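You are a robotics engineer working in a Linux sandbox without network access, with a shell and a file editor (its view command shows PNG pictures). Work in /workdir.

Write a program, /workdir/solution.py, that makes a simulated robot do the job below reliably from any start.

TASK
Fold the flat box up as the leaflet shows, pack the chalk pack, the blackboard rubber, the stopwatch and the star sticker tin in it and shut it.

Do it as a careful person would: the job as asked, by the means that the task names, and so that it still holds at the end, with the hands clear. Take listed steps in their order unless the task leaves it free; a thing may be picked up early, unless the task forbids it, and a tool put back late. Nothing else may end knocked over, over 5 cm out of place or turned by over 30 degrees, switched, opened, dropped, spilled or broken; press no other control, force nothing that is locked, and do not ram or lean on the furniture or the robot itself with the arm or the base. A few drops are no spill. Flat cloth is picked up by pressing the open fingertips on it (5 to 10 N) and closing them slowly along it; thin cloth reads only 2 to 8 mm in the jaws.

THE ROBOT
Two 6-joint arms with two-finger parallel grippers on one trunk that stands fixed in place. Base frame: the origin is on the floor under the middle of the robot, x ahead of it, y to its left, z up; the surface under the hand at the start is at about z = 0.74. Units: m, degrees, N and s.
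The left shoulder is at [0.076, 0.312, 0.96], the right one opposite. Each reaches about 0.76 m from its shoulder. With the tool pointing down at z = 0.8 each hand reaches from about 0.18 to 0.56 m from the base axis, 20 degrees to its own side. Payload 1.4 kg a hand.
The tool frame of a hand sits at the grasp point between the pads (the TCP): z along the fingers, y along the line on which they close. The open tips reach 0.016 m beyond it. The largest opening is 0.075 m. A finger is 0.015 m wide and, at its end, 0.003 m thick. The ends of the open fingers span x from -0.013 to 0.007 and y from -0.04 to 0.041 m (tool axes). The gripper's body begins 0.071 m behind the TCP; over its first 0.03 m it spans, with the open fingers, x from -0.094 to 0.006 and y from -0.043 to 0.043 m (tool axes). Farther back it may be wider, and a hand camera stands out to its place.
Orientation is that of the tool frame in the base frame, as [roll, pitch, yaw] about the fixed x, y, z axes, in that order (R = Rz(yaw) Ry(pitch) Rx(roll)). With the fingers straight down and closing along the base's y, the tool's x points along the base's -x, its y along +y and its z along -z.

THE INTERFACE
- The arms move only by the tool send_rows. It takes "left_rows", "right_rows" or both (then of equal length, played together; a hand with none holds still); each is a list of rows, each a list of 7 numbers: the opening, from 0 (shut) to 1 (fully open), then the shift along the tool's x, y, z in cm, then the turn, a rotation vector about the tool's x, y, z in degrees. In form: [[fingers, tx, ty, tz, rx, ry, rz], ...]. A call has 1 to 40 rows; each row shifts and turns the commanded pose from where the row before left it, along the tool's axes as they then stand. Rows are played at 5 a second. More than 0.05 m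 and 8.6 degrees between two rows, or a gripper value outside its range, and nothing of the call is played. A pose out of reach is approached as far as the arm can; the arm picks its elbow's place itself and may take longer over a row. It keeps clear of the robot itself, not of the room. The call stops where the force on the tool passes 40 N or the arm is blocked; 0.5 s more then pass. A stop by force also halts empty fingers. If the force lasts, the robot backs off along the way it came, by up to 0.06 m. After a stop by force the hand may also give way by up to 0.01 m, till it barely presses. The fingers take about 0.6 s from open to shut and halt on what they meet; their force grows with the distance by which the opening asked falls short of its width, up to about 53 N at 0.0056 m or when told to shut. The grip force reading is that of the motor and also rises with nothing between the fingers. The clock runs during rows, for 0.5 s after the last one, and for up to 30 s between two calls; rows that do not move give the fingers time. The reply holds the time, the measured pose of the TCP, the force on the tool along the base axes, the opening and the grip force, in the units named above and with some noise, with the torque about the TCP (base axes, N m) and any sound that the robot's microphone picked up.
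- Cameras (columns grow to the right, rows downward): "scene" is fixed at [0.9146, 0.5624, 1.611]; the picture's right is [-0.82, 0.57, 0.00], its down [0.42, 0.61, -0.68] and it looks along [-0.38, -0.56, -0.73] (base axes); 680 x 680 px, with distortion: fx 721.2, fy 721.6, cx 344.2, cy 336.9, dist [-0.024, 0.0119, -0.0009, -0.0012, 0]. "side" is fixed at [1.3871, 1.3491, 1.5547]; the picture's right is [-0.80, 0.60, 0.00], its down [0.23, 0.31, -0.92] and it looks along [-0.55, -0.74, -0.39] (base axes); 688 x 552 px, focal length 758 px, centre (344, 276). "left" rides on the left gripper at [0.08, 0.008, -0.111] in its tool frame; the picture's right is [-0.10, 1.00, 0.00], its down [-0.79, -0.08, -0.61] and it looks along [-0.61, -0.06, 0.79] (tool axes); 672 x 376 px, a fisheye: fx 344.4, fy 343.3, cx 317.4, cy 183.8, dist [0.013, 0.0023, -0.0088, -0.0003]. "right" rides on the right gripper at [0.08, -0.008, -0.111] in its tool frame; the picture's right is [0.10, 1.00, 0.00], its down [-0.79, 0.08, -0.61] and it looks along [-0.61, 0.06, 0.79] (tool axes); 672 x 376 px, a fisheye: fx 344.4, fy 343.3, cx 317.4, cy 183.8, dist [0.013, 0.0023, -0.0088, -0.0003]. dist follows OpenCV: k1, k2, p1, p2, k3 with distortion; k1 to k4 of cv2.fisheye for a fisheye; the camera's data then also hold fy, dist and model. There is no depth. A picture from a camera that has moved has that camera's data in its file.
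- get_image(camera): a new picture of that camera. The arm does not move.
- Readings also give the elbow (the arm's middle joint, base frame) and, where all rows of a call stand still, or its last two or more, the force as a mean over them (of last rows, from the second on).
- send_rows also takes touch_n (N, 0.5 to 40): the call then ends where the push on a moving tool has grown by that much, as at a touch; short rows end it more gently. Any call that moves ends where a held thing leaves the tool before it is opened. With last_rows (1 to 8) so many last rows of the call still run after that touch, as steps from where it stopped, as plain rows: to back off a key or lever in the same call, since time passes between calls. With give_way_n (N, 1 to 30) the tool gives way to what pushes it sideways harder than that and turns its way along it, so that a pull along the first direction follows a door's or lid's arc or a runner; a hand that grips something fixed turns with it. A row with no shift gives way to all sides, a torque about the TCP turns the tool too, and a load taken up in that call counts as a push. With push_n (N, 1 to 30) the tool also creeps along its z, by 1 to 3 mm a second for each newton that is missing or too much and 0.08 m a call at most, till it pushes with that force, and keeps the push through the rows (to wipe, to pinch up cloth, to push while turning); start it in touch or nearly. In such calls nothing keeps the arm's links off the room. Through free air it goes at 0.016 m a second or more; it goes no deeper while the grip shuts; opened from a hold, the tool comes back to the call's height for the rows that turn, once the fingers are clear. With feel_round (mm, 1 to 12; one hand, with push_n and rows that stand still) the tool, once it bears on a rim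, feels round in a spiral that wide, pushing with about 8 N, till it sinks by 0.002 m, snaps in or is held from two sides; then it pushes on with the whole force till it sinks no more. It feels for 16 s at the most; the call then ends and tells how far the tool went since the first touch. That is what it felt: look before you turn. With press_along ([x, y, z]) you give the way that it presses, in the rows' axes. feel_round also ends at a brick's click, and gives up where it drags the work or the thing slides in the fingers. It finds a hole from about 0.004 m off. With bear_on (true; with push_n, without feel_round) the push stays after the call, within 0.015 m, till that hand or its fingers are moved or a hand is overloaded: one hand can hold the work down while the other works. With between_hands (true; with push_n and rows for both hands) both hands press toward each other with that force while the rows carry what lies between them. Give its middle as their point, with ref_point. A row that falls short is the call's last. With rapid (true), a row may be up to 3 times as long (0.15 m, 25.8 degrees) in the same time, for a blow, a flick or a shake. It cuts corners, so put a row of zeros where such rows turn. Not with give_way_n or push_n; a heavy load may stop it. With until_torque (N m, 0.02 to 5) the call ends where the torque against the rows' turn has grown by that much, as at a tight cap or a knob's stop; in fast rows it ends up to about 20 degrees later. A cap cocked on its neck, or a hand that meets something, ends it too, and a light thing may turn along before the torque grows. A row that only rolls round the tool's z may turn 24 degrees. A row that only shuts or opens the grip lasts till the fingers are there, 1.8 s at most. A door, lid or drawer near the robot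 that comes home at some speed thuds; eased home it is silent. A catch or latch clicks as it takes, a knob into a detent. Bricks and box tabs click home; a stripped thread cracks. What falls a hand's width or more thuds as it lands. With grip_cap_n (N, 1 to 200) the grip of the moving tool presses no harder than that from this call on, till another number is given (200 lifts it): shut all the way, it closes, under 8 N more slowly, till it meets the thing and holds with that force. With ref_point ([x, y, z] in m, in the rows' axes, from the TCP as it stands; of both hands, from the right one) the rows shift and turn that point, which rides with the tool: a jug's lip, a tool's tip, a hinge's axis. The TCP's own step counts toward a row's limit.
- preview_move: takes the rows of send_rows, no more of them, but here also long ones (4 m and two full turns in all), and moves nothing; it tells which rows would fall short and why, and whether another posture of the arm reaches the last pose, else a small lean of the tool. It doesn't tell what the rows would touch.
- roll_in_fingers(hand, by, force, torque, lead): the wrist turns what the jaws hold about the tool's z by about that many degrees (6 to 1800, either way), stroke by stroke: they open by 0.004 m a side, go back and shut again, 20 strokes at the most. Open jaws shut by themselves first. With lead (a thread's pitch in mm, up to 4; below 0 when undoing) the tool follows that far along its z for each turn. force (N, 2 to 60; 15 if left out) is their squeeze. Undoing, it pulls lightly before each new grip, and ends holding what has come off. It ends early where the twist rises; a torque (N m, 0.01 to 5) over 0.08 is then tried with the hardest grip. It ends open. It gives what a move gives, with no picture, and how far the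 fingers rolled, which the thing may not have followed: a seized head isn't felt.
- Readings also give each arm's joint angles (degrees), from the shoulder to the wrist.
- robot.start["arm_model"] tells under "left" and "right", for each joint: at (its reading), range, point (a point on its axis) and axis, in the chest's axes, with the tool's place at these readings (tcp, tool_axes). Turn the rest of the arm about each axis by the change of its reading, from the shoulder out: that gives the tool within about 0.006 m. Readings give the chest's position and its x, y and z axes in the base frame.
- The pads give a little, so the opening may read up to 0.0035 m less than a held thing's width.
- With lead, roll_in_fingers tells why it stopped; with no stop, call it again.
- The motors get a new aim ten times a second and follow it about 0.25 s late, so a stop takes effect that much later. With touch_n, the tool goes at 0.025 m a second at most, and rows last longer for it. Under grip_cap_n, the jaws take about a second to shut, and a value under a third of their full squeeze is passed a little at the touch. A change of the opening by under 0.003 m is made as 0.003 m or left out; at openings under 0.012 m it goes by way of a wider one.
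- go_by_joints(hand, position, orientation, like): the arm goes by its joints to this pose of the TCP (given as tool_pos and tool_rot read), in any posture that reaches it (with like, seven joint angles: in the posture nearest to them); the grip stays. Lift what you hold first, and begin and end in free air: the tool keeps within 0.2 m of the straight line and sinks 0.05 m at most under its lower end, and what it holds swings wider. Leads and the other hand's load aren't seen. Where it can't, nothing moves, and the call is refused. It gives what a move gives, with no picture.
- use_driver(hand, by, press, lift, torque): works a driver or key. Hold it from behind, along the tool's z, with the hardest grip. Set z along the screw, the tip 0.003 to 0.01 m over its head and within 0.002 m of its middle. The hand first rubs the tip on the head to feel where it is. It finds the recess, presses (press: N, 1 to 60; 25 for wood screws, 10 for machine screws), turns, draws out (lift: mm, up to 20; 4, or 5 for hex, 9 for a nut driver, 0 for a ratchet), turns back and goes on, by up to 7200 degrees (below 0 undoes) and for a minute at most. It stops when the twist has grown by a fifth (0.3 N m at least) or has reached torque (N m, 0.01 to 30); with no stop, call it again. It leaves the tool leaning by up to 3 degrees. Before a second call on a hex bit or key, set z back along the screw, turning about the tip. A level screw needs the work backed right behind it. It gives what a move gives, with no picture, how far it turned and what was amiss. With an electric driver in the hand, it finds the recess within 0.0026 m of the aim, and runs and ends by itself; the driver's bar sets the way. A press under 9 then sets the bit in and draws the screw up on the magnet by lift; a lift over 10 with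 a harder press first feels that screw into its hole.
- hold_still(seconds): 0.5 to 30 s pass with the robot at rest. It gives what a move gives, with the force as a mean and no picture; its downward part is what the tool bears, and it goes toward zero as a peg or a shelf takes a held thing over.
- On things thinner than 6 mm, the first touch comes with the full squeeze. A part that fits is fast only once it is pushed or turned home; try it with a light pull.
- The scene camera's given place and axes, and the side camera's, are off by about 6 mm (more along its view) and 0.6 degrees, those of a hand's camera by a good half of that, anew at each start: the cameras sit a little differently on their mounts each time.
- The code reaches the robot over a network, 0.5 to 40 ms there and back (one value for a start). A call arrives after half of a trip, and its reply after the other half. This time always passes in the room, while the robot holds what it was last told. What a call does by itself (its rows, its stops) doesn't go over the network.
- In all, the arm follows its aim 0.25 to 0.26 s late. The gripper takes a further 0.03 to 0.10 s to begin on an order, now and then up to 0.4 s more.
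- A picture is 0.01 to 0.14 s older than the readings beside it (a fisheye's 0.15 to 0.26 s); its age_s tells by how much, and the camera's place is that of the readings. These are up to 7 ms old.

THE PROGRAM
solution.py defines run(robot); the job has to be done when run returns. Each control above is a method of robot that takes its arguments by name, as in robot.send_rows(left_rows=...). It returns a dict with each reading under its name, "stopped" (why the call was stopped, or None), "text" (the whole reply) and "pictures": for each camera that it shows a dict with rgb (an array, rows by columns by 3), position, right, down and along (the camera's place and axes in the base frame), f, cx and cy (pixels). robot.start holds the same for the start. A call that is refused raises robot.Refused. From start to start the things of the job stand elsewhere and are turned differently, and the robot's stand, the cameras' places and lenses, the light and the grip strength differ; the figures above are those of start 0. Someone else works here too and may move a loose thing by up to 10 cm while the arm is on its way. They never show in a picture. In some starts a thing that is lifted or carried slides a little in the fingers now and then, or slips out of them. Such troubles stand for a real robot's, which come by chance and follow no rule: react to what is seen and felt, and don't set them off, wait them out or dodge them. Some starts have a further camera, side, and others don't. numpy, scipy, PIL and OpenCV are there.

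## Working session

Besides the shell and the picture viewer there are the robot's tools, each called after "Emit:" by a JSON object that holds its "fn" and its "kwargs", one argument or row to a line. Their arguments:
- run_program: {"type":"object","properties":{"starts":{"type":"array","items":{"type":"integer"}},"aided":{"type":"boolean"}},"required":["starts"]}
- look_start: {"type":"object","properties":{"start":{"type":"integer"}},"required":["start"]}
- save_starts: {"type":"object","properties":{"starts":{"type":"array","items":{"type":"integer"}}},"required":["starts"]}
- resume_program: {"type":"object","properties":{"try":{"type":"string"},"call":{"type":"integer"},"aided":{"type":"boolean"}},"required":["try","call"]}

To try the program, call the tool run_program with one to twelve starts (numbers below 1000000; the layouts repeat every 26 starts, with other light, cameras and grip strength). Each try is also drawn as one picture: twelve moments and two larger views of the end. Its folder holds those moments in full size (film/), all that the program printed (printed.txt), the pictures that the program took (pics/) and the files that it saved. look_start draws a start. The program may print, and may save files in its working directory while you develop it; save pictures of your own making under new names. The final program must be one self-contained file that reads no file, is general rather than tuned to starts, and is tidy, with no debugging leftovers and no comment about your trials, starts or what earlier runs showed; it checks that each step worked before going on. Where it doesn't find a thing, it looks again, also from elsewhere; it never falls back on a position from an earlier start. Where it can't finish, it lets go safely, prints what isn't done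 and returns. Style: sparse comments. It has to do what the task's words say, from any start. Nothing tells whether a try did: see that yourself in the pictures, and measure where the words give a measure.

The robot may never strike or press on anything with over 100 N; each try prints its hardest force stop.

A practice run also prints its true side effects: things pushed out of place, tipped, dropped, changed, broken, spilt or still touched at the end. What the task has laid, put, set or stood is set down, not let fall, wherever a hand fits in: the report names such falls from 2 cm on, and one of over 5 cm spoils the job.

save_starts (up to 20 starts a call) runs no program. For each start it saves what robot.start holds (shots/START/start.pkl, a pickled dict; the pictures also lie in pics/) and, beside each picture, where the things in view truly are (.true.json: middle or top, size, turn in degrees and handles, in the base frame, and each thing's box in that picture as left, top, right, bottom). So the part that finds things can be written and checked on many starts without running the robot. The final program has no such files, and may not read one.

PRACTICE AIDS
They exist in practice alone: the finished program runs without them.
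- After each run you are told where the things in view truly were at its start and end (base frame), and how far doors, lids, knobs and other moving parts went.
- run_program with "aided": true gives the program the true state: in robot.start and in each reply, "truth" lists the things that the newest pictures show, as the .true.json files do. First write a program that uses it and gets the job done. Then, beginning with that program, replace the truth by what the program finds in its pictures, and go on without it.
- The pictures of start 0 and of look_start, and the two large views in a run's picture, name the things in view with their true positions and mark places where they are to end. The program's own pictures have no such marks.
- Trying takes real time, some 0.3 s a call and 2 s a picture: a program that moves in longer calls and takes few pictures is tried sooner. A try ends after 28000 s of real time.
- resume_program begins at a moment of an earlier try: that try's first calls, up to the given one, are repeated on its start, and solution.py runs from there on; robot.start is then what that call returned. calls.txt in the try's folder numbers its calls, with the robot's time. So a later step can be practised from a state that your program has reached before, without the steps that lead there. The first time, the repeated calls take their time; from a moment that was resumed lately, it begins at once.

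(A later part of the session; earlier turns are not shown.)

```bash
cd /workdir; cat fold.py
```

```text
# ---------------------------------------------------------------- handling the box

FRONT = ('front', 'top', 'inner', 'left front ear', 'right front ear')
FOLDING_PLACE = (0.383, -0.155, -132)
SET = 0.59  # share of its sharpest fold that a crease keeps after half a minute


def hand_of(name):
    return -1 if 'left' in name else 1


def rising(degrees, out=X):
    """The way along a flap that has risen so far, and the normal of its inner face."""
    c, s = heading(degrees)[:2]
    return out * c + Z * s, Z * c - out * s


def bear(arm, spot):
    """Touch lightly first, so that the force acts from where the fingertip really is."""
    light = slack(spot).but(force=-5 * Z)
    arm.move(slack(spot).but(0.012 * Z), slack(spot), light, step=0.012)
    here = arm.tip(spot.at)
    arm.move(light.but(p=here), spot.but(p=here))
    arm.busy = True


def lift_off(arm, height=0.07):
    aim, arm.busy = slack(arm.aim), False
    return [aim, aim.but(0.012 * Z), aim.but(height * Z)]


def take(arm, grip, press=0):
    arm.move(grip, step=0.012)
    arm.move(*widths(grip, *np.linspace(0.7 * grip.width / MM, 0, 4), 0), grip.but(width=0, force=-press * Z))
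    arm.busy = True
    if arm.width < 0.0012:
        raise Again('the fingers are empty')


def let_go(arm, width=30, distance=0.055):
    aim, arm.busy = slack(arm.aim), False
    arm.move(aim, *widths(aim, 0.4 * width, 0.8 * width, width, width), backed(aim, distance, width=width * MM))


class Handler(Station):
    def holder(self, arm, worker, spots, boxes, force):
        """The best way for a shut hand to press one of the spots while the other arm is at work, and its room."""
        leans = [(0, 0), *product((15, 30, 42), range(0, 360, 45))]
        turns = np.array([attitude(camera, *lean) for camera in range(0, 360, 30) for lean in leans])
        aims = [Aim(p, R, 0, -force * Z) for p in self.box.point([(*spot, 3) for spot in spots])
                for R in turns[inverse(arm.side, p - turns @ TIP, turns)[1] > 0] if self.table.support(p) > 0.008]
        if not aims:
            return None, -1
        room = margins(arm, [[aim] for aim in aims], self.around, worker)
        order = np.argsort([0.0003 * lean_of(aim) for aim in aims] - np.minimum(room, 0.025))[:400]
        aims = [aims[i] for i in order]
        room = margins(arm, [[aim, slack(aim).but(HOVER)] for aim in aims], boxes + self.around, worker)
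        best = np.argmax(np.minimum(room, 0.025) - [0.0003 * lean_of(aim) for aim in aims])
        return aims[best], room[best]

    def teamwork(self, options, find_holder, most=3):
        """From options (arm, path, cost, details), the one that leaves most room with a holding hand beside it."""
        room = np.zeros(len(options))
        for arm in self.arms:
            own = [i for i, option in enumerate(options) if option[0] is arm]
            if own:
                room[own] = np.minimum(margins(arm, [options[i][1] for i in own], self.around), 0.02)
        best = -np.inf, None
        for i in np.argsort([option[2] for option in options] - room)[:most]:
            arm, path, cost, details = options[i]
            if room[i] - cost > best[0]:
                hold, hold_room = find_holder(self.other(arm), Sweep(arm, path), path[-1].p)
                self.note(arm.name, room[i], hold_room, cost)
                best = max(best, (min(room[i], hold_room) - cost, (min(room[i], hold_room), arm, details, hold)), key=lambda b: b[0])
        return best[1]

    def front_grips(self):
        return [self.box.aim((x, -83, 24), attitude(camera, lean, 0), 36)
                for x, camera, lean in product(range(-75, 76, 25), (0, 180), (-45, -35, -20, 0, 20, 35, 45))]

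    def front_holder(self, arm, worker, boxes=()):
        grips = self.front_grips()
        room = margins(arm, [[grip, backed(grip, 0.05)] for grip in grips], self.around, worker)
        sweep = Sweep(arm, grips)
        own = np.min([sweep.gap_from(box, skip=FRONT) for box in [self.box, *boxes]], 0)
        room = np.minimum(room, np.where(own < 0.006, own - 0.02, own + 0.01))
        best = np.argmax(np.minimum(room, 0.025) - [1e-4 * lean_of(grip) for grip in grips])
        return grips[best], room[best]

    def clearance(self, box, origins):
        """Room for the box at each origin: off the tray and the leaflet, clear of the robot, and on the table."""
        R, t = panel_frames(box)
        rim = (np.einsum('nij,nj->ni', R[OWNER], SPOTS * MM) + t[OWNER])[::3] - box.origin + origins[:, None]
        feet = box.point([(x, y, 0) for x in (-90, 110) for y in (-95, 80)]) - box.origin + origins[:, None]
        return np.min([self.tray.distance(rim).min(1) - 0.012 - 0.02 * (self.tray.distance(rim * [1, 1, 0] + TABLE * Z).min(1) == 0),
                       self.table.distance(rim).min(1) - 0.015, rim[..., 0].min(1) - 0.165,
                       self.table.support(feet).min(1)], 0)

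    def drawback(self, box, origins, place):
        """What speaks against the box at each origin, reckoned like a lack of room."""
        lack = np.maximum(0.008 - self.clearance(box, origins), 0)
        astray = np.linalg.norm(origins[:, :2] - place[:2], axis=1)
        return 0.002 * ((astray / 0.03) ** 2 + (wrap(box.yaw - place[2]) / 9) ** 2 + (lack / 0.003) ** 2)

    def room_at(self, box, step):
        here, self.box = self.box, box
        room = next(step())
        self.box = here
        return min(room, 0.01) + 2 * min(room, 0)

    def better_place(self, step, place):
        """Where, near the place that suits the step, the box should go first, if anywhere."""
        origins = table_grid(np.array(place[:2]) - [0.1, 0.16], (21, 27), 0.01).reshape(-1, 3)
        boxes = [Box(origins[0], place[2] + change, self.box.angles) for change in range(-30, 31, 3)]
        costs = np.array([self.drawback(box, origins, place) for box in boxes]) + 0.004
        luck = np.argsort(costs.ravel() - 0.005 * self.chance.gumbel(size=costs.size))
        best = self.room_at(self.box, step) - self.drawback(self.box, self.box.origin[None], place)[0], None
        for k, i in zip(*np.unravel_index([costs.argmin(), *luck[:30]], costs.shape)):
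            if 0.01 - costs[k, i] > best[0] + 0.002:
                box = Box(origins[i], boxes[k].yaw, self.box.angles)
                best = max(best, (self.room_at(box, step) - costs[k, i], box), key=lambda b: b[0])
        return best[1]

    def drag(self, goal):
        """Slide the flat blank a stretch toward the goal under both hands' fingertips."""
        box = self.box
        share = min(1, 0.1 / np.linalg.norm(goal.origin - box.origin), 15 / max(abs(wrap(goal.yaw - box.yaw)), 1))
        stages = [between(box, goal, share * t / 0.8) for t in np.linspace(0, 1, 9)]
        options = {}
        for arm, rows in ((self.left, (-160, -110, -50, 10)), (self.right, (50, 110, 170, 230))):
            paths = []
            for x, y, lean, twist in product((-70, 0, 70), rows, (0, 15, 30, 42), (-60, 0, 60)):
                points = [stage.point((x, y, 3)) for stage in stages]
                R = natural(arm, points[4], lean, twist)
                pull = 3.5 * unit(points[-1] - points[0]) - 10 * Z
                if self.table.support(np.array(points)).min() > 0.015:
                    paths.append([Aim(p, R, 0, pull) for p in points])
            room = margins(arm, [path[::4] + [slack(path[0]).but(HOVER)] for path in paths], self.around)
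            score = np.minimum(room, 0.02) - [0.0003 * lean_of(path[0]) for path in paths]
            options[arm] = [(score[i], paths[i]) for i in np.argsort(-score)[:25]]

        def merit(pair):
            (ours, left), (theirs, right) = pair
            gap = Sweep(self.left, left[::8]).gap_to(Sweep(self.right, right[::8])).min() - 0.01
            return min(ours, theirs, gap) + 0.03 * np.linalg.norm(left[0].p - right[0].p)

        paths = {arm: path for arm, (_, path) in zip(self.arms, max(product(*options.values()), key=merit))}
        self.approach({arm: slack(path[0]).but(HOVER) for arm, path in paths.items()})
        for arm, path in paths.items():
            bear(arm, path[0].but(force=-10 * Z))
        self.box = between(box, goal, share)
        self.bot.move({arm: [aim.but(arm.aim.p - path[0].p) for aim in path] for arm, path in paths.items()}, step=0.008)
        self.bot.move({arm: lift_off(arm) for arm in self.arms})

    def wall_grips(self):
        if self.box.angles['inner'] > 80:
            return self.front_grips()
        grips = []
        for name in ('left side', 'right side'):
            s = hand_of(name)
            for y, flip, lean in product((-25, 0, 25), (-1, 1), (-30, -15, 0, 15, 30)):
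                R = turn(Z, lean) @ np.column_stack([s * flip * Y, -flip * Z, -s * X])
                if self.box.angles[name] > 25:
                    grips.append(self.box.aim((s * 128, y, MID), R, 40, name=name))
        return grips

    def haul(self, arm, goal):
        """Take the box, held by a wall, as far toward the goal as the arm has room."""
        grip = slack(arm.aim)
        stages = [between(self.box, goal, t) for t in np.linspace(0, 1, 9)]
        path = [carried(grip, self.box, stage).but(0.004 * Z) for stage in stages]
        room = margins(arm, [[aim] for aim in path], self.around, Sweep(self.other(arm), [self.other(arm).aim]))
        end = max(np.cumprod(room > min(room[0], 0.003) - 0.003).sum() - 1, 0)
        self.box = stages[end]
        arm.move(*path[:end + 1], path[end].but(-0.004 * Z), path[end].but(-0.004 * Z, force=-6 * Z))

    def carry(self, goal):
        stages = [between(self.box, goal, t) for t in np.linspace(0, 1, 5)]
        grips, best = self.wall_grips(), (-np.inf, None, None)
        skip = FRONT if self.box.angles['inner'] > 80 else family('left side') + family('right side')
        for arm in self.arms:
            room = margins(arm, [[aim] for grip in grips for aim in [backed(grip, 0.05)] + [carried(grip, self.box, stage) for stage in stages]],
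                           self.around).reshape(len(grips), -1)
            room[:, 0] = np.minimum(room[:, 0], Sweep(arm, grips).gap_from(self.box, skip=skip) - 0.004)
            score = np.clip(np.minimum.accumulate(room, 1), -0.005, 0.012).sum(1) - [2e-4 * lean_of(grip) for grip in grips]
            best = max(best, (score.max(), arm, grips[score.argmax()]), key=lambda b: b[0])
        _, arm, grip = best
        self.approach({arm: backed(grip, 0.05), self.other(arm): parking(self.other(arm))[0]})
        take(arm, grip)
        self.haul(arm, goal)
        let_go(arm)

    def free_hands(self):
        """Let go of whatever the hands hold or press, and draw them back."""
        for arm in self.arms:
            arm.relax()
            if arm.aim.p[2] < 0.9 or arm.busy:
                arm.aim = arm.aim.but(p=arm.tip(arm.aim.at))
                with suppress(Again):
                    let_go(arm, max(arm.width / MM + 12, arm.aim.width / MM), 0.045)

    def achieve(self, what, step, done, place, tries=4):
        """Repeat a step till the pictures show it done. A step first yields the room that its plan leaves, then acts."""
        moves = 0
        while not done(self.box.angles):
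            if tries == 0:
                raise GiveUp(what)
            try:
                goal = moves < 7 and self.better_place(step, place)
                if goal:
                    moves += 1
                    (self.carry if self.wall_grips() else self.drag)(goal)
                else:
                    tries -= 1
                    for room in step():
                        if room < -0.008:
                            raise Again('no room for the arms')
            except Again as reason:
                self.note(reason)
                self.free_hands()
            self.look()


# ---------------------------------------------------------------- sides, ears and front wall


class Folder(Handler):
    def lift_blank(self):
        """Pin the left side, get the blank up by its right edge, and so start both side creases."""
        box = self.box

        def plan(camera, y):
            def outer(p, lean, force=(0, 0, 0), width=75):
                R = turn(Y, lean) @ attitude(camera)
                return box.aim(p, R, width, force, at=TIP + np.sign(R[0, 1]) * Y * width / 2 * MM)

            def rim(angle, radius=252.3, over=0):
                return np.array([-101.5, y, MID]) + np.array([radius, over]) @ rising(angle)

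            def hooked(angle, width=75):
                lean, depth = np.interp(angle, [6, 58], [25, 32]), np.interp(angle, [6, 58], [24, 32])
                return outer(rim(angle, over=-1.5) - depth * rising(90 - lean)[0], lean, width=width)

            butt = [outer((159, y, z), 3.5) for z in (60, 12, 4, 0)]
            butt += [outer((x, y, 0), 3.5, (-push, 0, -4)) for x, push in ((158, 0), (156, 2), (154, 4), (152, 7), (151, 9))]
            flick = [outer(rim(a, over=-1.5), 3.5 - min(0.7 * a, 23), np.array([-9, 1.5]) @ rising(a))
                     for a in (2, 6, 12, 19, 26, 33, 38)]
            flick += [outer(rim(38, 268), -17), outer(rim(27, 274), 0)]
            hook = [outer(p, 25) for p in ((175, y, 50), (170, y, 7), (140, y, 5))] + [hooked(a) for a in range(6, 59, 4)]
            hook += [hooked(58, width) for width in (65, 52, 39, 26, 13, 0, 0)]
            lower = []
            for tilt in np.linspace(58, 0, 13):
                flap = 58 + (58 - tilt) * 0.45
                p = rim(tilt, 203) + 17 * rising(flap)[0]
                lower.append(box.aim(p, turn(Y, 90 - flap) @ attitude(camera)))
            return butt, flick, hook, lower

        options = []
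        for camera, y in product((90, -90), (0, 30, 55)):
            parts = plan(camera, y)
            path = [parts[0][0], parts[0][-1], parts[1][3], parts[1][6], *parts[2][1:16:4], parts[3][0], parts[3][-1]]
            options.append((self.right, path, 1e-4 * abs(y - 30), parts))
        tilted = [box.folded({'left side': a}).resting_on('left side') for a in (30, 60)]
        spots = [(-124, y) for y in (-45, 0, 45)]
        room, _, parts, pin = self.teamwork(options, lambda arm, worker, _: self.holder(arm, worker, spots, tilted, 22))
        yield room
        butt, flick, hook, lower = parts
        started = box.angles['left side'] > 9
        self.approach({self.left: slack(pin).but(HOVER), self.right: hook[0] if started else butt[0]})
        bear(self.left, pin)
        self.expect({'left side': (27, 16), 'right side': (42, 22)})
        if not started:
            self.right.move(*butt, step=0.012)
            self.right.move(*flick, step=0.045, degrees=8)
        self.right.move(*hook)
        self.right.busy = True
        off = lift_off(self.left)
        self.left.move(*off[:2], off[1].but(box.R @ [-0.05, 0, 0.08]))
        self.right.move(*lower, lower[-1].but(force=-8 * Z))
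        self.bot.wait(3)
        let_go(self.right, 36)

    def fold_side(self, name):
        """Push a side over almost flat and hold it there, so that it springs back to upright."""
        box, s, start = self.box, hand_of(name), self.box.angles[name]
        press = 19 + 2 * self.goes[name]

        def plan(camera, y, tilt):
            def at(angle, force=0):
                lean = np.interp(angle, [30, 75, 110], [35, 10, 0])
                along, inward = rising(angle, s * X)
                finger = rising(max(angle, 90 - lean), s * X)
                depth, off = np.interp(angle, [90, 130], [13, 9]), np.interp(angle, [90, 120, 150], [5, 3.5, 2.5])
                p = np.array([s * 101.5, y, MID]) + 49.3 * along - np.array([depth, off]) @ finger
                return box.aim(p, turn(Y, s * lean) @ attitude(camera, tilt, -90), 0, force * inward)
            return at

        options = []
        for arm, camera, y, tilt in product(self.arms, (90, -90), (-45, 0, 45), (0, 12, 24)):
            at = plan(camera, y, tilt)
            path = [at(start).but(box.R @ X * s * 0.015 + 0.05 * Z), at(start), at(75, 3), at(110, 6), at(150, press)]
            options.append((arm, path, 1e-4 * abs(y) + 4e-4 * tilt, at))
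        boxes = [box.folded({name: a}) for a in (start, 80, 120, 150)]

        def in_line(arm, worker, push):
            spots = [(-s * x, box.local(push)[1] + y) for x, y in product((25, 50, 75), (-25, 0, 25))]
            return self.holder(arm, worker, spots, boxes, 22)

        room, arm, at, hold = self.teamwork(options, in_line, 5)
        yield room
        beside = at(start).but(box.R @ X * s * 0.015)
        self.approach({arm: beside.but(0.05 * Z), self.other(arm): slack(hold).but(HOVER)})
        bear(self.other(arm), hold)
        self.expect({name: (start, 35)})
        arm.move(beside, *[at(a, np.interp(a, [start, 135], [0, 7])) for a in np.linspace(start, 135, 12)])
        self.goes[name] += 1
        self.expect({name: (90, 20), **{ear: (-25, 20) for ear in family(name)[1:]}})
        for force in np.linspace(10, press, 4):
            arm.move(at(150, force))
            self.bot.wait(1)
        self.bot.wait(30)
        beside = at(90).but(box.R @ X * s * 0.012)
        arm.move(*[at(a) for a in np.linspace(150, 90, 7)], beside, beside.but(0.05 * Z))
        self.other(arm).move(*lift_off(self.other(arm)))

    def fold_ear(self, name, top):
        """Take an ear by its faces from above and roll the wrist."""
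        s, way, now = hand_of(name), 1 if 'back' in name else -1, self.box.angles[name]
        box = self.box.folded({PANELS[name][0]: 92})

        def plan(flip):
            R = np.column_stack([flip * way * Y, np.cross(-s * X, flip * way * Y), -s * X])
            p = (s * 133, way * (127 if flip > 0 else 113), MID)
            return lambda angle, width=0: box.folded({name: angle}).aim(p, R, width, name=name)

        options = []
        for arm, flip, ahead, end in product(self.arms, (1, -1), (0, 15, 30), (top, 110)):
            at, start = plan(flip), now + ahead
            if start < end - 30 and (end == top or now < 45):
                path = [at(start, 68).but(0.04 * Z)] + [at(a) for a in np.linspace(start, end, 5)]
                options.append((arm, path, 2e-4 * ahead + 4e-4 * (top - end), (at, start, end)))
        spots = list(product((-65, 0, 65), (-165, -115, -45, 45, 112, 170, 240)))
        boxes = [box.folded({name: a}) for a in (0, 45, 90, 135)]
        room, arm, (at, start, end), hold = self.teamwork(options, lambda arm, worker, _: self.holder(arm, worker, spots, boxes, 11))
        yield room
        self.approach({arm: at(start, 68).but(0.04 * Z), self.other(arm): slack(hold).but(HOVER)})
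        bear(self.other(arm), hold)
        self.expect({name: (now, 30)})
        take(arm, at(start, 68))
        self.expect({name: (SET * end, 60)})
        arm.move(*[at(a) for a in np.linspace(start, end, 15)])
        self.bot.wait(25 * (end == top))
        arm.move(*[at(a) for a in np.linspace(end, SET * end, 9)])
        let_go(arm)
        self.other(arm).move(*lift_off(self.other(arm)))

    def start_front(self, tilt=52):
        """Pin the front wall and tip the box toward it by its right side, so that a finger gets under the wall later."""
        box, options = self.box, []
        for camera, lean, y in product((-90, 90), (0, 15, 25), (0, 20)):
            grip = box.aim((101.5, y, 26), attitude(camera, lean, 90), 40)
            path = [about(grip.but(width=0), box.point((0, -86.5, MID)), box.R @ X, a) for a in np.linspace(0, tilt, 11)]
            options.append((self.right, [grip.but(HOVER)] + path[::2], 2e-4 * (25 - lean), (grip, path)))
        spots = [(x, -116) for x in (-50, -20, 10)]
        boxes = [box.folded({'front': a}).resting_on('front') for a in (0, tilt)]
        room, _, (grip, path), pin = self.teamwork(options, lambda arm, worker, _: self.holder(arm, worker, spots, boxes, 20))
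        yield room
        self.approach({self.right: grip.but(HOVER), self.left: slack(pin).but(HOVER)})
        bear(self.left, pin)
        take(self.right, grip)
        self.expect({'front': (22, 12)})
        self.right.move(*path)
        self.bot.wait(3)
        self.right.move(*path[:3:-1])
        off = lift_off(self.left, 0.02)
        self.left.move(*off, off[-1].but(box.R @ [0, -0.04, 0.05]))
        self.right.move(*path[3::-1])
        let_go(self.right)

    def fold_front(self):
        """Raise the front wall, roll it over the ears between the open fingers, and pinch its tabs into their slots."""
        box, start = self.box, self.box.angles['front']

        def plan(camera, first_x, first_tilt):
            def finger(which, y, z, lean, width, force=(0, 0), x=-40, tilt=0):
                R = turn(X, lean) @ attitude(camera, tilt, 180)
                return box.aim((x, y, z), R, width, (0, *force), at=TIP + which * np.sign(R[1, 1]) * Y * width / 2 * MM)

            def raising(angle):
                lean = np.interp(angle, [50, 90], [28, 20])
                along, inward = rising(angle, -Y)
                p = [0, -86.5, MID] + 104 * along - np.array([16, 4]) @ rising(max(angle, 90 - lean), -Y)
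                x, tilt = np.interp(angle, [45, 90], [first_x, -40]), np.interp(angle, [45, 90], [first_tilt, 0])
                return finger(1, *p[1:], lean, np.interp(angle, [30, 70], [0, 62]), 3 * inward[1:], x, tilt)

            def rolling(angle):
                (c, s), (half_c, half_s) = heading(angle)[:2], heading(angle / 2)[:2]
                y, z = -86.5 + 6.8 * half_s + 36 * s - 4 * c, 50.6 + 6.8 * half_c + 36 * c + 2 * s
                lean, force = np.interp(angle, [90, 140, 180], [20, 6, 0]), np.interp(angle, [0, 30, 100, 180], [4, 7, 7, 0])
                width = (y + 89) / heading(lean)[0] + np.interp(angle, [60, 100], [25, 0]) if angle > 60 else 62
                return finger(1, y, z, lean, min(width, 62), (force * max(c, 0), -force * s))

            up = [raising(a) for a in range(15, 91, 5) if a > min(start, 80) - 5]
            down = [slack(up[0]).but(box.R @ [0, -0.025, z]) for z in (0.05, 0)]
            low = [finger(1, -62, 20, 0, 30)] + [finger(1, -60, z, 0, 32) for z in (12, 6)]
            return down, up, [rolling(a) for a in range(10, 151, 10)], low, lambda width, push=3: finger(-1, max(-88.5, -83.5 - width / 2), 6, 0, width, (0, -push))

        options = []
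        for camera, x, tilt in product((0, 180), (-40, -60), (0, 15)):
            down, up, over, low, pinch = parts = plan(camera, x, tilt)
            options.append((self.left, down + [up[0], up[len(up) // 2], up[-1]] + over[::4] + low[-1:], 3e-4 * tilt, parts))
        spots = list(product((-30, 0, 30, 65), (0, 25, 50)))
        room, arm, parts, hold = self.teamwork(options, lambda arm, worker, _: self.holder(arm, worker, spots, [box], 20))
        yield room
        down, up, over, low, pinch = parts
        self.approach({arm: down[0], self.right: slack(hold).but(HOVER)})
        bear(self.right, hold)
        arm.move(*down)
        self.expect({'front': (50, 25), 'inner': (35, 20)})
        arm.follow(*up, stride=3, degrees=8, persist=2)
        arm.follow(*over, degrees=8, persist=2)
        arm.relax()
        arm.move(*low, step=0.005, persist=2)
        for width in (21, 18, 18, 18):
            if box.local(arm.tip())[2] > 9:
                arm.move(*[pinch(width)] * 3, *[pinch(width + 11, 7)] * 4, persist=3)
        arm.move(*[pinch(width) for width in (21, 21, 16, 16, 12, 12)], persist=3)
        self.seat_tabs(pinch)
        arm.aim = Aim(arm.tip(), arm.aim.R)
        let_go(arm, 30, 0.08)
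        self.right.move(*lift_off(self.right, 0.04 if self.right.aim.p[2] > TABLE + 0.03 else 0.08))

    def seat_tabs(self, pinch):
        """Pinch the double wall flat; if its tabs don't click in, press on its top and loosen the pinch."""
        left, right, clicks = self.left, self.right, self.bot.clicks
        for force in (0, 18, 24, 29, 33):
            for _ in range(4):
                left.move(*[pinch(0)] * 5, persist=3)
                if left.width < 0.0105:
                    break
                left.move(*[pinch(left.width / MM + 5, 6)] * 3, persist=3)
            if force == 18:
                tops = [self.box.aim((x, -83, 53), attitude(camera, lean, 0))
                        for x, camera, lean in product((50, 65, 80), range(0, 360, 30), (0, 12, 24))]
                room = margins(right, [[top, top.but(0.03 * Z)] for top in tops], [], Sweep(left, [left.aim]))
                top = tops[np.argmax(np.minimum(room, 0.01) - [2e-4 * lean_of(top) for top in tops])]
                right.move(*lift_off(right, 0.085), top.but(0.03 * Z))
                bear(right, top.but(force=-force * Z))
            if force:
                right.move(right.aim.but(force=-force * Z), persist=2)
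            if self.bot.clicks < clicks + 2:
                left.move(*[pinch(12.5)] * 5, persist=3)
            if self.bot.clicks >= clicks + 2:
                break
        self.expect({'front': (90, 25), **dict.fromkeys(FRONT[1:] + ('left side', 'right side'), (90, 0))})

    def walls(self):
        self.achieve('lifting the blank', self.lift_blank, lambda now: now['left side'] > 18 and now['right side'] > 25,
                     FOLDING_PLACE, 6)
        for name in ('right side', 'left side'):
            self.achieve(f'folding up the {name}', lambda: self.fold_side(name), lambda now: now[name] > 86.5, FOLDING_PLACE)
        for end, top, enough in (('front', 140, 74), ('back', 153, 85)):
            for name in (f'right {end} ear', f'left {end} ear'):
                self.achieve(f'folding in the {name}', lambda: self.fold_ear(name, top), lambda now: now[name] > enough,
                             FOLDING_PLACE, 6)
        self.achieve('starting the front wall', self.start_front, lambda now: now['front'] > 15, FOLDING_PLACE)
        self.achieve('locking the front wall', self.fold_front, lambda now: now['front'] > 82 and now['inner'] > 75,
                     FOLDING_PLACE, 1)
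```

```bash
cd /workdir; cat sight.py
```

```text
# ---------------------------------------------------------------- seeing the box

HALF_OUTLINES = {
    'side': [(150.8, -83), (150.8, 83)],
    'front ear': [(149.5, -84), (149, -125), (139, -142), (104.5, -142), (104.5, -86)],
    'back ear': [(104.5, 86), (104.5, 138.5), (140, 138.5), (149, 122), (149.5, 84)],
    'wing': [(99, 142), (117.5, 154), (137.8, 186), (137.8, 274), (99, 289)],
    'front': [(102, -88), (102, -135)],
    'inner': [(98.5, -143), (96.5, -190.5), (75, -190.5), (39, -193), (0, -190.5)],
    'back': [(102, 88), (102, 135)],
    'tuck': [(92, 300), (82, 338.5), (0, 338.5)],
}
NAMES = list(PANELS)
EXTENTS = np.array([PANELS[name][3] for name in NAMES], float)


def _edges():
    """Short pieces of the blank's cut edges and creases: panel, the panel hinged there, middle, way along, way out."""
    lines = [('base', 'base', (s * 41, -79.5), (s * 72, -79.5)) for s in (-1, 1)]
    for name, (parent, out, distance, (x0, x1, y0, y1)) in PANELS.items():
        if parent:
            ends = [(out[0] * distance, y) for y in (y0, y1)] if out[0] else [(x, out[1] * distance) for x in (x0, x1)]
            lines.append((parent, name, *ends))
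    for part, half in HALF_OUTLINES.items():
        for s, side in ((-1, 'left'), (1, 'right')):
            name = part if part in PANELS else f'{side} {part}'
            lines += [(name, None, (s * a[0], a[1]), (s * b[0], b[1])) for a, b in zip(half, half[1:])]
    pieces = []
    for name, hinged, a, b in lines:
        a, b = np.array([*a, MID]), np.array([*b, MID])
        n = max(1, round(np.linalg.norm(b - a) / 14))
        out = np.cross(unit(b - a), Z)
        out *= np.sign(out[:2] @ (a[:2] - EXTENTS[NAMES.index(name)].reshape(2, 2).mean(1))) * (hinged is None)
        pieces += [(NAMES.index(name), NAMES.index(hinged or name), a + (b - a) * (i + 0.5) / n, unit(b - a), out)
                   for i in range(n)]
    beside_slots = [piece[2][1] == -86.5 and 32 < abs(piece[2][0]) < 80 for piece in pieces]
    return (np.array(column)[~np.array(beside_slots)] for column in zip(*pieces))


OWNER, HINGED, SPOTS, TANGENTS, OUTWARD = _edges()
IS_CUT = OUTWARD.any(1)
PITCH = 0.5  # mm between the samples of a profile across an edge


def panel_frames(box):
    return tuple(np.array(part) for part in zip(*(box.frame(name) for name in NAMES)))


def family(name):
    return [name] + [kin for child in NAMES if PANELS[child][0] == name for kin in family(child)]


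def belongs(names):
    return np.isin(OWNER, [NAMES.index(name) for name in names])


def sample(image, uv):
    flat = np.clip(uv, -9, 9999).reshape(-1, uv.shape[-2], 2).astype(np.float32)
    values = cv2.remap(image, flat, None, cv2.INTER_LINEAR, borderValue=(np.nan,) * 3)
    return values.reshape(uv.shape[:-1] + image.shape[2:])


def credit(strength):
    """How much an edge response of about 1 or more speaks for an edge there; nothing where the view is blocked."""
    return np.nan_to_num(strength / (1 + np.abs(strength)) - 0.4)


class View:
    def __init__(self, picture):
        self.lens = picture
        self.pose = camera_pose(picture)
        self.rgb = picture['rgb'].astype(np.float32)
        self.soft = cv2.GaussianBlur(self.rgb, (0, 0), 1.5)
        self.warm = self.soft[..., 0] > 1.15 * self.soft[..., 2] + 5
        size, self.play = (11, 0.5) if picture.get('model') == 'fisheye' else (5, 0.06)
        foreign = cv2.morphologyEx((~self.warm).astype(np.uint8), cv2.MORPH_OPEN, np.ones((size, size)))
        self.tone = np.log(self.rgb + 10)
        self.tone[cv2.dilate(foreign, np.ones((5, 5))) > 0] = np.nan

    def turned(self, w):
        view = copy.copy(self)
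        view.pose = self.pose[0], spin(w) @ self.pose[1]
        return view

    def project(self, points, pose=None):
        position, axes = pose or self.pose
        x, y, z = np.moveaxis((points - position) @ axes, -1, 0)
        k = [*self.lens.get('dist', ()), 0, 0, 0, 0, 0]
        if self.lens.get('model') == 'fisheye':
            r = np.hypot(x, y) + 1e-12
            a = np.minimum(np.arctan2(r, z), 1.5)
            gain = a * np.polyval([k[3], k[2], k[1], k[0], 1], a * a) / r
            u, v = x * gain, y * gain
        else:
            x, y = np.clip(np.array([x, y]) / np.maximum(z, 1e-3), -1.2, 1.2)
            r = x * x + y * y
            gain = np.polyval([k[4], k[1], k[0], 1], r)
            u = x * gain + 2 * k[2] * x * y + k[3] * (r + 2 * x * x)
            v = y * gain + k[2] * (r + 2 * y * y) + 2 * k[3] * x * y
        return np.stack([self.lens['cx'] + self.lens['f'] * u, self.lens['cy'] + self.lens.get('fy', self.lens['f']) * v], -1)

    def shows(self, points):
        uv = self.project(points)
        return ((uv > 4) & (uv < np.array(self.rgb.shape[1::-1]) - 5)).all(-1)


class Edges:
    """The pieces of edge that a view should show of a box, with what the picture holds across each of them."""

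    def __init__(self, view, box, chosen=True, in_picture=True):
        self.view = view
        R, t = panel_frames(box)
        eye = np.einsum('nij,ni->nj', R, view.pose[0] - t) / MM
        sight = unit(eye[OWNER] - SPOTS)
        spots = SPOTS + Z * (MID * np.sign(sight[:, 2]) * ((sight * OUTWARD).sum(1) < 0.15))[:, None]
        points = np.einsum('nij,nj->ni', R[OWNER], spots * MM) + t[OWNER]
        near = np.einsum('kij,nki->nkj', R, points[:, None] - t) / MM
        share = (MID - near[..., 2]) / (eye[:, 2] - near[..., 2] + 1e-9)
        hit = (near + share[..., None] * (eye - near))[..., :2]
        hidden = ((hit > EXTENTS[:, ::2] + 1) & (hit < EXTENTS[:, 1::2] - 1)).all(-1) & (share > 0.008)
        slant = np.linalg.norm(np.cross(sight, TANGENTS), axis=1)
        self.index = np.flatnonzero(chosen & ~hidden.any(1) & (slant > 0.35) & (view.shows(points) | (not in_picture)))
        self.spots, self.points, self.owner = spots[self.index], points[self.index], OWNER[self.index]
        self.tangents = np.einsum('nij,nj->ni', R[self.owner], TANGENTS[self.index])
        bend = np.einsum('ni,ni->n', R[OWNER, :, 2], R[HINGED, :, 2])
        self.is_line = (~IS_CUT & (bend > 0.85))[self.index]
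        self.is_face = ((sight * OUTWARD).sum(1) > 0.35)[self.index]
        self.uv = view.project(self.points)
        self.along = view.project(self.points + self.tangents * MM) - self.uv
        self.normal = unit(self.along[:, ::-1] * [1, -1])
        across = unit(np.cross(self.tangents, self.points - view.pose[0]))
        self.scale = np.abs(((view.project(self.points + across * MM) - self.uv) * self.normal).sum(1))

    def strength(self, reach):
        """Edge response up to `reach` mm to either side: a dark band for an open crease, else flutes or a change of colour."""
        n = round(reach / PITCH)
        if not len(self.index):
            return np.zeros((0, 2 * n + 1))
        across = np.arange(-n - 18, n + 19)[:, None, None] * PITCH * (self.normal * self.scale[:, None])[:, None, None]
        uv = self.uv[:, None, None] + across + np.linspace(-6, 6, 7)[:, None] * self.along[:, None, None]
        strips = sample(self.view.tone, np.swapaxes(uv, 1, 2))
        profile, ripple = strips.mean(1), strips.mean(3).std(1)

        def blur(values, mm, order=0):
            return ndimage.gaussian_filter1d(values, mm / PITCH, 1, order, truncate=2.3)

        band = (blur(profile, 4) - blur(profile, 2)).mean(2) / 0.008
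        change = blur(np.sqrt((blur(profile, 1.1, 1) ** 2).mean(2)), 1.2) / 0.007
        flutes = np.maximum(blur(ripple, 1.3) - blur(ripple, 4), 0) / 0.006
        change = np.where(self.is_face[:, None], 0.8 * blur(change, 1) + flutes, change)
        return np.where(self.is_line[:, None], band, change)[:, 18:-18]

    def shares(self):
        """Pieces that fall on one another in the picture share what it shows there."""
        apart = self.uv[:, None] - self.uv
        across = np.abs((apart * self.normal).sum(-1)) < 3 * self.scale
        along = np.abs((apart * self.along).sum(-1)) < 7 * (self.along ** 2).sum(1)
        return 1 / (across & along & (np.abs(self.normal @ self.normal.T) > 0.95)).sum(0).clip(1)

    def match(self, reach):
        strength = self.strength(reach)
        self.seen = np.isfinite(strength).mean(1) > 0.6
        strength = np.nan_to_num(strength)
        rows, n = np.arange(len(strength)), strength.shape[1] // 2
        best = (strength * (1 - 0.4 * np.linspace(-1, 1, 2 * n + 1) ** 2))[:, 1:-1].argmax(1) + 1
        a, b, c = (strength[rows, best + i] for i in (-1, 0, 1))
        self.offset = (best - n + np.clip(0.5 * (a - c) / np.minimum(a - 2 * b + c, -1e-6), -2, 2)) * PITCH
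        self.found = self.seen & (b > 0.7) & (np.abs(self.offset) < reach - PITCH)
        self.weight = self.found * self.shares() * np.minimum(b / 2, 1) / np.hypot(0.8, 0.4 / self.scale)
        return self

    def shifts(self, points=None, pose=None):
        uv = self.view.project(self.points if points is None else points, pose)
        return ((uv - self.uv) * self.normal).sum(1) / self.scale

    def misses(self, points=None, pose=None):
        return (self.shifts(points, pose) - self.offset) * self.weight

    def carried(self, frames):
        R, t = frames
        return np.einsum('nij,nj->ni', R[self.owner], self.spots * MM) + t[self.owner]


def table_grid(corner, shape, cell, height=TABLE):
    i, j = np.mgrid[:shape[0], :shape[1]]
    return np.stack([corner[0] + i * cell, corner[1] + j * cell, np.full(shape, height)], -1)


def search(view, box, radius, yaws, cell=0.002):
    """Slide and turn the box's low edges over the picture as it lies on the table; gives the best place."""
    n, border = round(radius / cell), round(0.42 / cell)
    corner = box.origin[:2] - (n + border) * cell
    image = sample(view.tone, view.project(table_grid(corner, (2 * (n + border) + 1,) * 2, cell, TABLE + 0.003)))
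    blocked = cv2.dilate(np.isnan(image[..., 0]).astype(np.uint8), np.ones((7, 7))) > 0
    image = np.nan_to_num(image)
    i, j = np.mgrid[-6:7, -6:7] * cell / MM
    maps = {}
    for k in range(18):
        c, s = heading(10 * k)[:2]
        across, window = j * c - i * s, np.exp(-0.5 * ((i * c + j * s) / 5) ** 2)
        narrow, wide, fine = (w / w.sum() for w in (window * np.exp(-0.5 * (across / mm) ** 2) for mm in (2.3, 4.6, 1.6)))
        band = cv2.filter2D(image.mean(2), -1, wide - narrow) / 0.008
        change = np.sqrt((cv2.filter2D(image, -1, fine * across / 1.6 ** 2) ** 2).mean(2)) / 0.012
        for is_line, strength in ((True, band), (False, change)):
            maps[k, is_line] = cv2.blur(np.where(blocked, 0, credit(strength) + 0.2 * is_line), (2, 2)).astype(np.float32)
    best = -np.inf, box
    eye = view.pose[0]
    for yaw in yaws:
        turned = Box(box.origin, box.yaw + yaw, box.angles)
        edges = Edges(view, turned, in_picture=False)
        ends = np.array([edges.points, edges.points + edges.tangents * MM])
        ends = eye + (ends - eye) * ((eye[2] - TABLE - 0.003) / (eye[2] - ends[..., 2:]))
        bins = np.rint(np.degrees(np.arctan2(*(ends[1] - ends[0]).T[1::-1])) / 10).astype(int) % 18
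        cells = np.rint((ends[0, :, :2] - box.origin[:2]) / cell).astype(int)
        low = (edges.points[:, 2] < TABLE + 0.06) & (np.abs(cells) < border).all(1)
        total = np.zeros((2 * n + 1,) * 2, np.float32)
        for (a, b), k, is_line in zip(cells[low] + border, bins[low], edges.is_line[low]):
            total += maps[k, is_line][a:a + 2 * n + 1, b:b + 2 * n + 1]
        if total.max() > best[0]:
            shift = (np.array(np.unravel_index(total.argmax(), total.shape)) - n) * cell
            best = total.max(), Box(box.origin + [*shift, 0], turned.yaw, box.angles)
    return best


def soften(misses, scale):
    return np.sign(misses) * scale * np.sqrt(np.log1p((misses / scale) ** 2))


def shifted(box, d):
    """The box moved by mm along the table and turned by degrees."""
    return Box(box.origin + [d[0] * MM, d[1] * MM, 0], box.yaw + d[2], box.angles)


def best_shift(views, box, chosen, reach=60):
    grid = np.mgrid[-30:31:2, -30:31:2, -9:9.1:1].reshape(3, -1).T
    total = -((grid / [12, 12, 4]) ** 2).sum(1)
    for view in views:
        edges = Edges(view, box, chosen)
        credits = ndimage.maximum_filter1d(credit(edges.strength(reach)), 3, 1)
        credits[:, [0, -1]] = 0
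        slopes = np.array([edges.shifts(edges.carried(panel_frames(shifted(box, d)))) for d in np.eye(3)])
        for row, slope in zip(credits, slopes.T):
            total += row.take(np.rint((grid @ slope + reach) / PITCH).astype(int), mode='clip')
    return shifted(box, grid[total.argmax()])


def best_angle(views, box, name, doubt, chosen):
    """The fold's likeliest angle, and by how much rival angles leave it in doubt."""
    def score(angle):
        edges = [Edges(view, box.folded({name: angle}), chosen) for view in views]
        credits = sum(credit(e.strength(1)).max(1, initial=-1) @ e.shares() for e in edges)
        return credits - 0.4 * ((angle - box.angles[name]) / doubt) ** 2

    angles = box.angles[name] + np.arange(-2 * doubt, 2 * doubt + 1, 1.5 if name in ('back', 'lid') else 2.5)
    angles = angles[(angles > (-65 if 'ear' in name else -6)) & (angles < (100 if name == 'inner' else 125))]
    scores = np.array([score(angle) for angle in angles])
    best = angles[scores.argmax()]
    return box.folded({name: best}), np.sqrt(np.average((angles - best) ** 2, weights=np.exp(1.5 * (scores - scores.max()))))


def refine(views, box, doubts, chosen):
    """Fit the box's place and folds to the nearest edges, with a little play in each camera's aim."""
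    prior = np.r_[20, 20, 6, list(doubts.values()), np.repeat([view.play for view in views], 3)]
    first = 3 + len(doubts)

    def model(d):
        return shifted(box, d).folded({name: box.angles[name] + change for name, change in zip(doubts, d[3:])})

    def aimed(d):
        return [view.turned(np.radians(w)) for view, w in zip(views, d[first:].reshape(-1, 3))]

    def misses(d):
        frames = panel_frames(model(d))
        return np.concatenate([soften(e.misses(e.carried(frames), view.pose), reach / 3) / 2
                               for e, view in zip(edges, aimed(d))] + [d / prior])

    d = np.zeros(len(prior))
    for reach in (7, 4, 3):
        edges = [Edges(view, model(d), chosen).match(reach) for view in aimed(d)]
        fit = least_squares(misses, d, xtol=1e-3, ftol=1e-3, max_nfev=8)
        d = fit.x
    spread = np.sqrt(np.diag(np.linalg.inv(fit.jac.T @ fit.jac)))
    share = sum(e.found.sum() for e in edges) / (20 + sum(e.seen.sum() for e in edges))
    return aimed(d), model(d), share, {'place': spread[:2].max(), **dict(zip(doubts, spread[3:]))}


def track(views, box, doubts):
    """Fit the box to the views; `doubts` has the degrees by which folds may be off.

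    Gives the box, the share of its edges that were found, and how far off each fold may still be.
    """
    def settled(names):
        return ~belongs([kin for name in names for kin in family(name)])

    unsure, rivals = [name for name in NAMES if name in doubts], {}
    box = best_shift(views, box, settled(unsure))
    aimed, box = refine(views, box, {}, settled(unsure))[:2]
    for i, name in enumerate(unsure):
        box, rivals[name] = best_angle(aimed, box, name, doubts[name], settled(unsure[i + 1:]))
    _, box, share, spread = refine(views, box, {name: doubts.get(name, 2) for name in NAMES if box.angles[name] and name != 'top'}, True)
    return box, share, {**spread, **{name: max(spread.get(name, 0), rivals[name]) for name in unsure}}


# ---------------------------------------------------------------- calibration

SCENE_DOUBT = np.array([0.008] * 3 + [0.011] * 3)
HAND_DOUBT = np.array([0.015] * 3 + [0.07] * 3)
ARM_DOUBT = np.array([0.03] * 6 + [0.004] * 3 + [0.006] * 3 + [1e-4, 0.001, 0.002, 0.01, 0.03, 0.01])
FINGERTIPS = np.array([[7, -38.5, 11.5], [7, 38.5, 11.5]]) * MM


def resect(view, box, doubt, reaches):
    """Move the camera till the flat blank's edges fit; gives the number found and the pose's covariance."""
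    position, axes = view.pose
    d = np.zeros(6)

    def pose(d):
        return position + d[:3], spin(d[3:]) @ axes

    for reach in reaches:
        edges = Edges(view, box).match(reach)
        fit = least_squares(lambda d: np.r_[soften(edges.misses(pose=pose(d)), reach / 3) / 2, d / doubt], d,
                            x_scale=0.01, max_nfev=12)
        d = fit.x
        view.pose = pose(d)
    return edges, np.linalg.inv(fit.jac.T @ fit.jac)


class Fix:
    """Where a picture puts its camera relative to the flat blank."""

    def __init__(self, view, box):
        self.view, self.given = view, view.pose
        box = search(view, box, 0.05, np.arange(-9, 10, 1.5))[1]
        edges, covariance = resect(view, box, HAND_DOUBT, (12, 9, 6, 4, 3))
        self.good = edges.found.sum() > max(30, 0.5 * edges.seen.sum())
        self.position, self.axes = box.R.T @ (view.pose[0] - box.origin), box.R.T @ view.pose[1]
        self.covariance = covariance

    def errors(self, box, pose, doubt):
        turned = unspin(pose[1] @ (box.R @ self.axes).T)
        root = np.linalg.cholesky(self.covariance + np.diag(doubt ** 2))
        return np.linalg.solve(root, np.r_[pose[0] - box.origin - box.R @ self.position, turned])


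def find_fingertips(views, guesses):
    """The open fingers stay put in a hand camera's pictures while the bright table changes behind them."""
    image = cv2.GaussianBlur(np.percentile([view.rgb[..., 0] for view in views], 70, 0), (0, 0), 0.7)
    found = []
    for corner in guesses.astype(int) - [30, 32]:
        patch = cv2.resize(image[corner[1]:corner[1] + 70, corner[0]:corner[0] + 60], None, fx=4, fy=4)
        labels = ndimage.label(patch < (np.median(patch[:32]) + np.percentile(patch[-40:], 10)) / 2)[0]
        rows, columns = np.nonzero(labels == np.bincount(labels[-4:].ravel(), minlength=2)[1:].argmax() + 1)
        if not len(rows) or rows.min() < 32:
            return None
        found.append(corner + [columns[rows < rows.min() + 8].mean() / 4 - 0.375, rows.min() / 4 - 0.5])
    return np.array(found)


def calibrate(box, scene, fixes):
    """Find the arms' errors and the blank's true place together; `fixes` has each arm's joint angles and fix per picture."""
    tips = {}
    for arm, own in fixes.items():
        views = [fix.view for _, fix in own]
        tips[arm] = find_fingertips(views, views[0].project(FINGERTIPS, arm.mounted(np.zeros(18))))

    def misses(x):
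        place = shifted(box, x[:3])
        out = [scene.errors(place, scene.given, SCENE_DOUBT)]
        for (arm, own), errors in zip(fixes.items(), x[3:].reshape(2, 18) * ARM_DOUBT):
            poses = zip(*arm.camera(np.array([q for q, _ in own]), errors))
            out += [soften(fix.errors(place, pose, np.array([0.001] * 3 + [0.004] * 3)), 2)
                    for (_, fix), pose in zip(own, poses) if fix.good]
            if tips[arm] is not None:
                out.append(soften((own[0][1].view.project(FINGERTIPS, arm.mounted(errors)) - tips[arm]).ravel() / 0.7, 3))
        return np.concatenate(out + [x[3:]])

    fit = least_squares(misses, np.zeros(39), ftol=1e-4, max_nfev=40)
    for arm, errors in zip(fixes, fit.x[3:].reshape(2, 18) * ARM_DOUBT):
        arm.errors = errors
    return shifted(box, fit.x[:3])


# ---------------------------------------------------------------- the table and what stands on it


def is_blue(rgb):
    return (rgb[..., 2] > 1.45 * rgb[..., 0]) & (rgb[..., 2] > rgb[..., 1]) & (rgb[..., 2] > 35)


class Table:
    """The top as the pictures show it. What lies beyond its far part, the leaflet above all, counts as tall."""

    CELL, CORNER = 0.005, np.array([0, -0.9])

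    def __init__(self, views, box, tray):
        grid = table_grid(self.CORNER, (220, 360), self.CELL)
        votes = np.zeros(grid.shape[:2])
        for view in views:
            red = view.soft[..., 0]
            wood = red > 1.35 * view.soft[..., 2]
            top = wood & (red > 0.62 * np.percentile(red * wood, 90)) | is_blue(view.soft)
            vote = (2.0 * top - (~top & (view.soft.max(2) > 90))).astype(np.float32)
            votes += np.nan_to_num(sample(vote, view.project(grid))) * (unit(view.pose[0] - grid)[..., 2] > 0.4)
        blank = (np.abs(box.local(grid)[..., :2] - [0, 73]) < [160, 275]).all(-1)
        labels = ndimage.label(ndimage.binary_opening((votes > 0) | blank | (tray.distance(grid) < 0.015), iterations=3))[0]
        top = ndimage.binary_fill_holes(labels == np.bincount(labels.ravel(), minlength=2)[1:].argmax() + 1)
        bare = ndimage.binary_opening(top & ~blank, iterations=2) | (np.linalg.norm(grid - box.origin, axis=-1) < 0.08)
        hull = cv2.convexHull(np.argwhere(bare)[:, ::-1].astype(np.int32))
        hull = cv2.fillConvexPoly(np.zeros(top.shape, np.uint8), hull, 1)
        self.inset = (ndimage.distance_transform_edt(hull) - ndimage.distance_transform_edt(1 - hull)) * self.CELL
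        far = (np.hypot(grid[..., 0], grid[..., 1]) > 0.62) & (grid[..., 0] > 0.4)
        self.clearance = ndimage.distance_transform_edt(top | ~far) * self.CELL

    def _read(self, chart, points):
        cells = (points[..., :2] - self.CORNER).reshape(-1, 2).T / self.CELL
        return ndimage.map_coordinates(chart, cells, order=1, mode='nearest').reshape(points.shape[:-1])

    def support(self, points):
        return self._read(self.inset, points)

    def distance(self, points):
        clearance = self._read(self.clearance, points)
        return clearance + 0.25 * (points[..., 2] - TABLE) * np.minimum(clearance / 0.02, 1)


class Thing:
    """An upright block or disc, known by its colour. `foot` is the middle of its underside."""

    def __init__(self, size, colour, foot=(0.4, 0, TABLE), yaw=0, is_round=False):
        self.size, self.colour, self.is_round = np.array(size, float), colour, is_round
        self.foot, self.yaw = np.array(foot, float), yaw

    def at(self, foot, yaw):
        return Thing(self.size, self.colour, foot, yaw, self.is_round)

    def point(self, p):
        return self.foot + np.asarray(p, float) @ turn(Z, self.yaw).T * MM

    def outline(self):
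        ring = [heading(a)[:2] for a in range(0, 360, 15)] if self.is_round else list(product((-1, 1), (-1, 1)))
        return self.point([(*(self.size[:2] / 2 * corner), z) for corner in ring for z in (0, self.size[2])])

    def distance(self, points):
        p = np.abs((points - self.foot) @ turn(Z, self.yaw) / MM - Z * self.size[2] / 2)
        if self.is_round:
            p = np.stack([np.hypot(p[..., 0], p[..., 1]), 0 * p[..., 0], p[..., 2]], -1)
        return np.linalg.norm(np.maximum(p - self.size / 2, 0), axis=-1) * MM

    def fitted(self, views, radius, yaws, cell):
        """Where its silhouette best covers its colour, and how well: up to 1, for each view that shows it whole."""
        n, half = round(radius / cell), round((np.hypot(*self.size[:2]) / 2 + 40) * MM / cell)
        height = self.foot[2] + self.size[2] * MM
        grid = table_grid(self.foot[:2] - (n + half) * cell, (2 * (n + half) + 1,) * 2, cell, height)
        charts = [np.nan_to_num(sample(self.colour(view).astype(np.float32), view.project(grid))) for view in views]
        best = -np.inf, self
        for yaw in yaws:
            points, total = self.at(self.foot, self.yaw + yaw).outline(), 0
            for view, chart in zip(views, charts):
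                eye = view.pose[0]
                shadow = eye + (points - eye) * ((eye[2] - height) / (eye[2] - points[:, 2:]))
                hull = cv2.convexHull(np.rint(16 * ((shadow - self.foot)[:, 1::-1] / cell + half)).astype(np.int32))
                shape = cv2.fillConvexPoly(np.zeros((2 * half + 1,) * 2, np.float32), hull, 1, shift=4)
                rim = shape - cv2.GaussianBlur(shape, (0, 0), 0.008 / cell)
                total = total + cv2.matchTemplate(chart, rim / np.abs(rim).sum(), cv2.TM_CCORR)
            if total.max() > best[0]:
                shift = (np.array(np.unravel_index(total.argmax(), total.shape)) - n) * cell
                best = total.max(), self.at(self.foot + [*shift, 0], self.yaw + yaw)
        return best

    def found(self, views, radius):
        """The thing at its place within `radius` of here, and how sure that is."""
        thing = self.fitted(views, radius, range(0, 1 if self.is_round else 180, 5), 0.004)[1]
        score, thing = thing.fitted(views, 0.012, [0] if self.is_round else np.arange(-4, 4.1, 1), 0.001)
        return thing, score


TRAY = Thing((240, 210, 12), lambda view: 1.0 * is_blue(view.soft) - view.warm)
```

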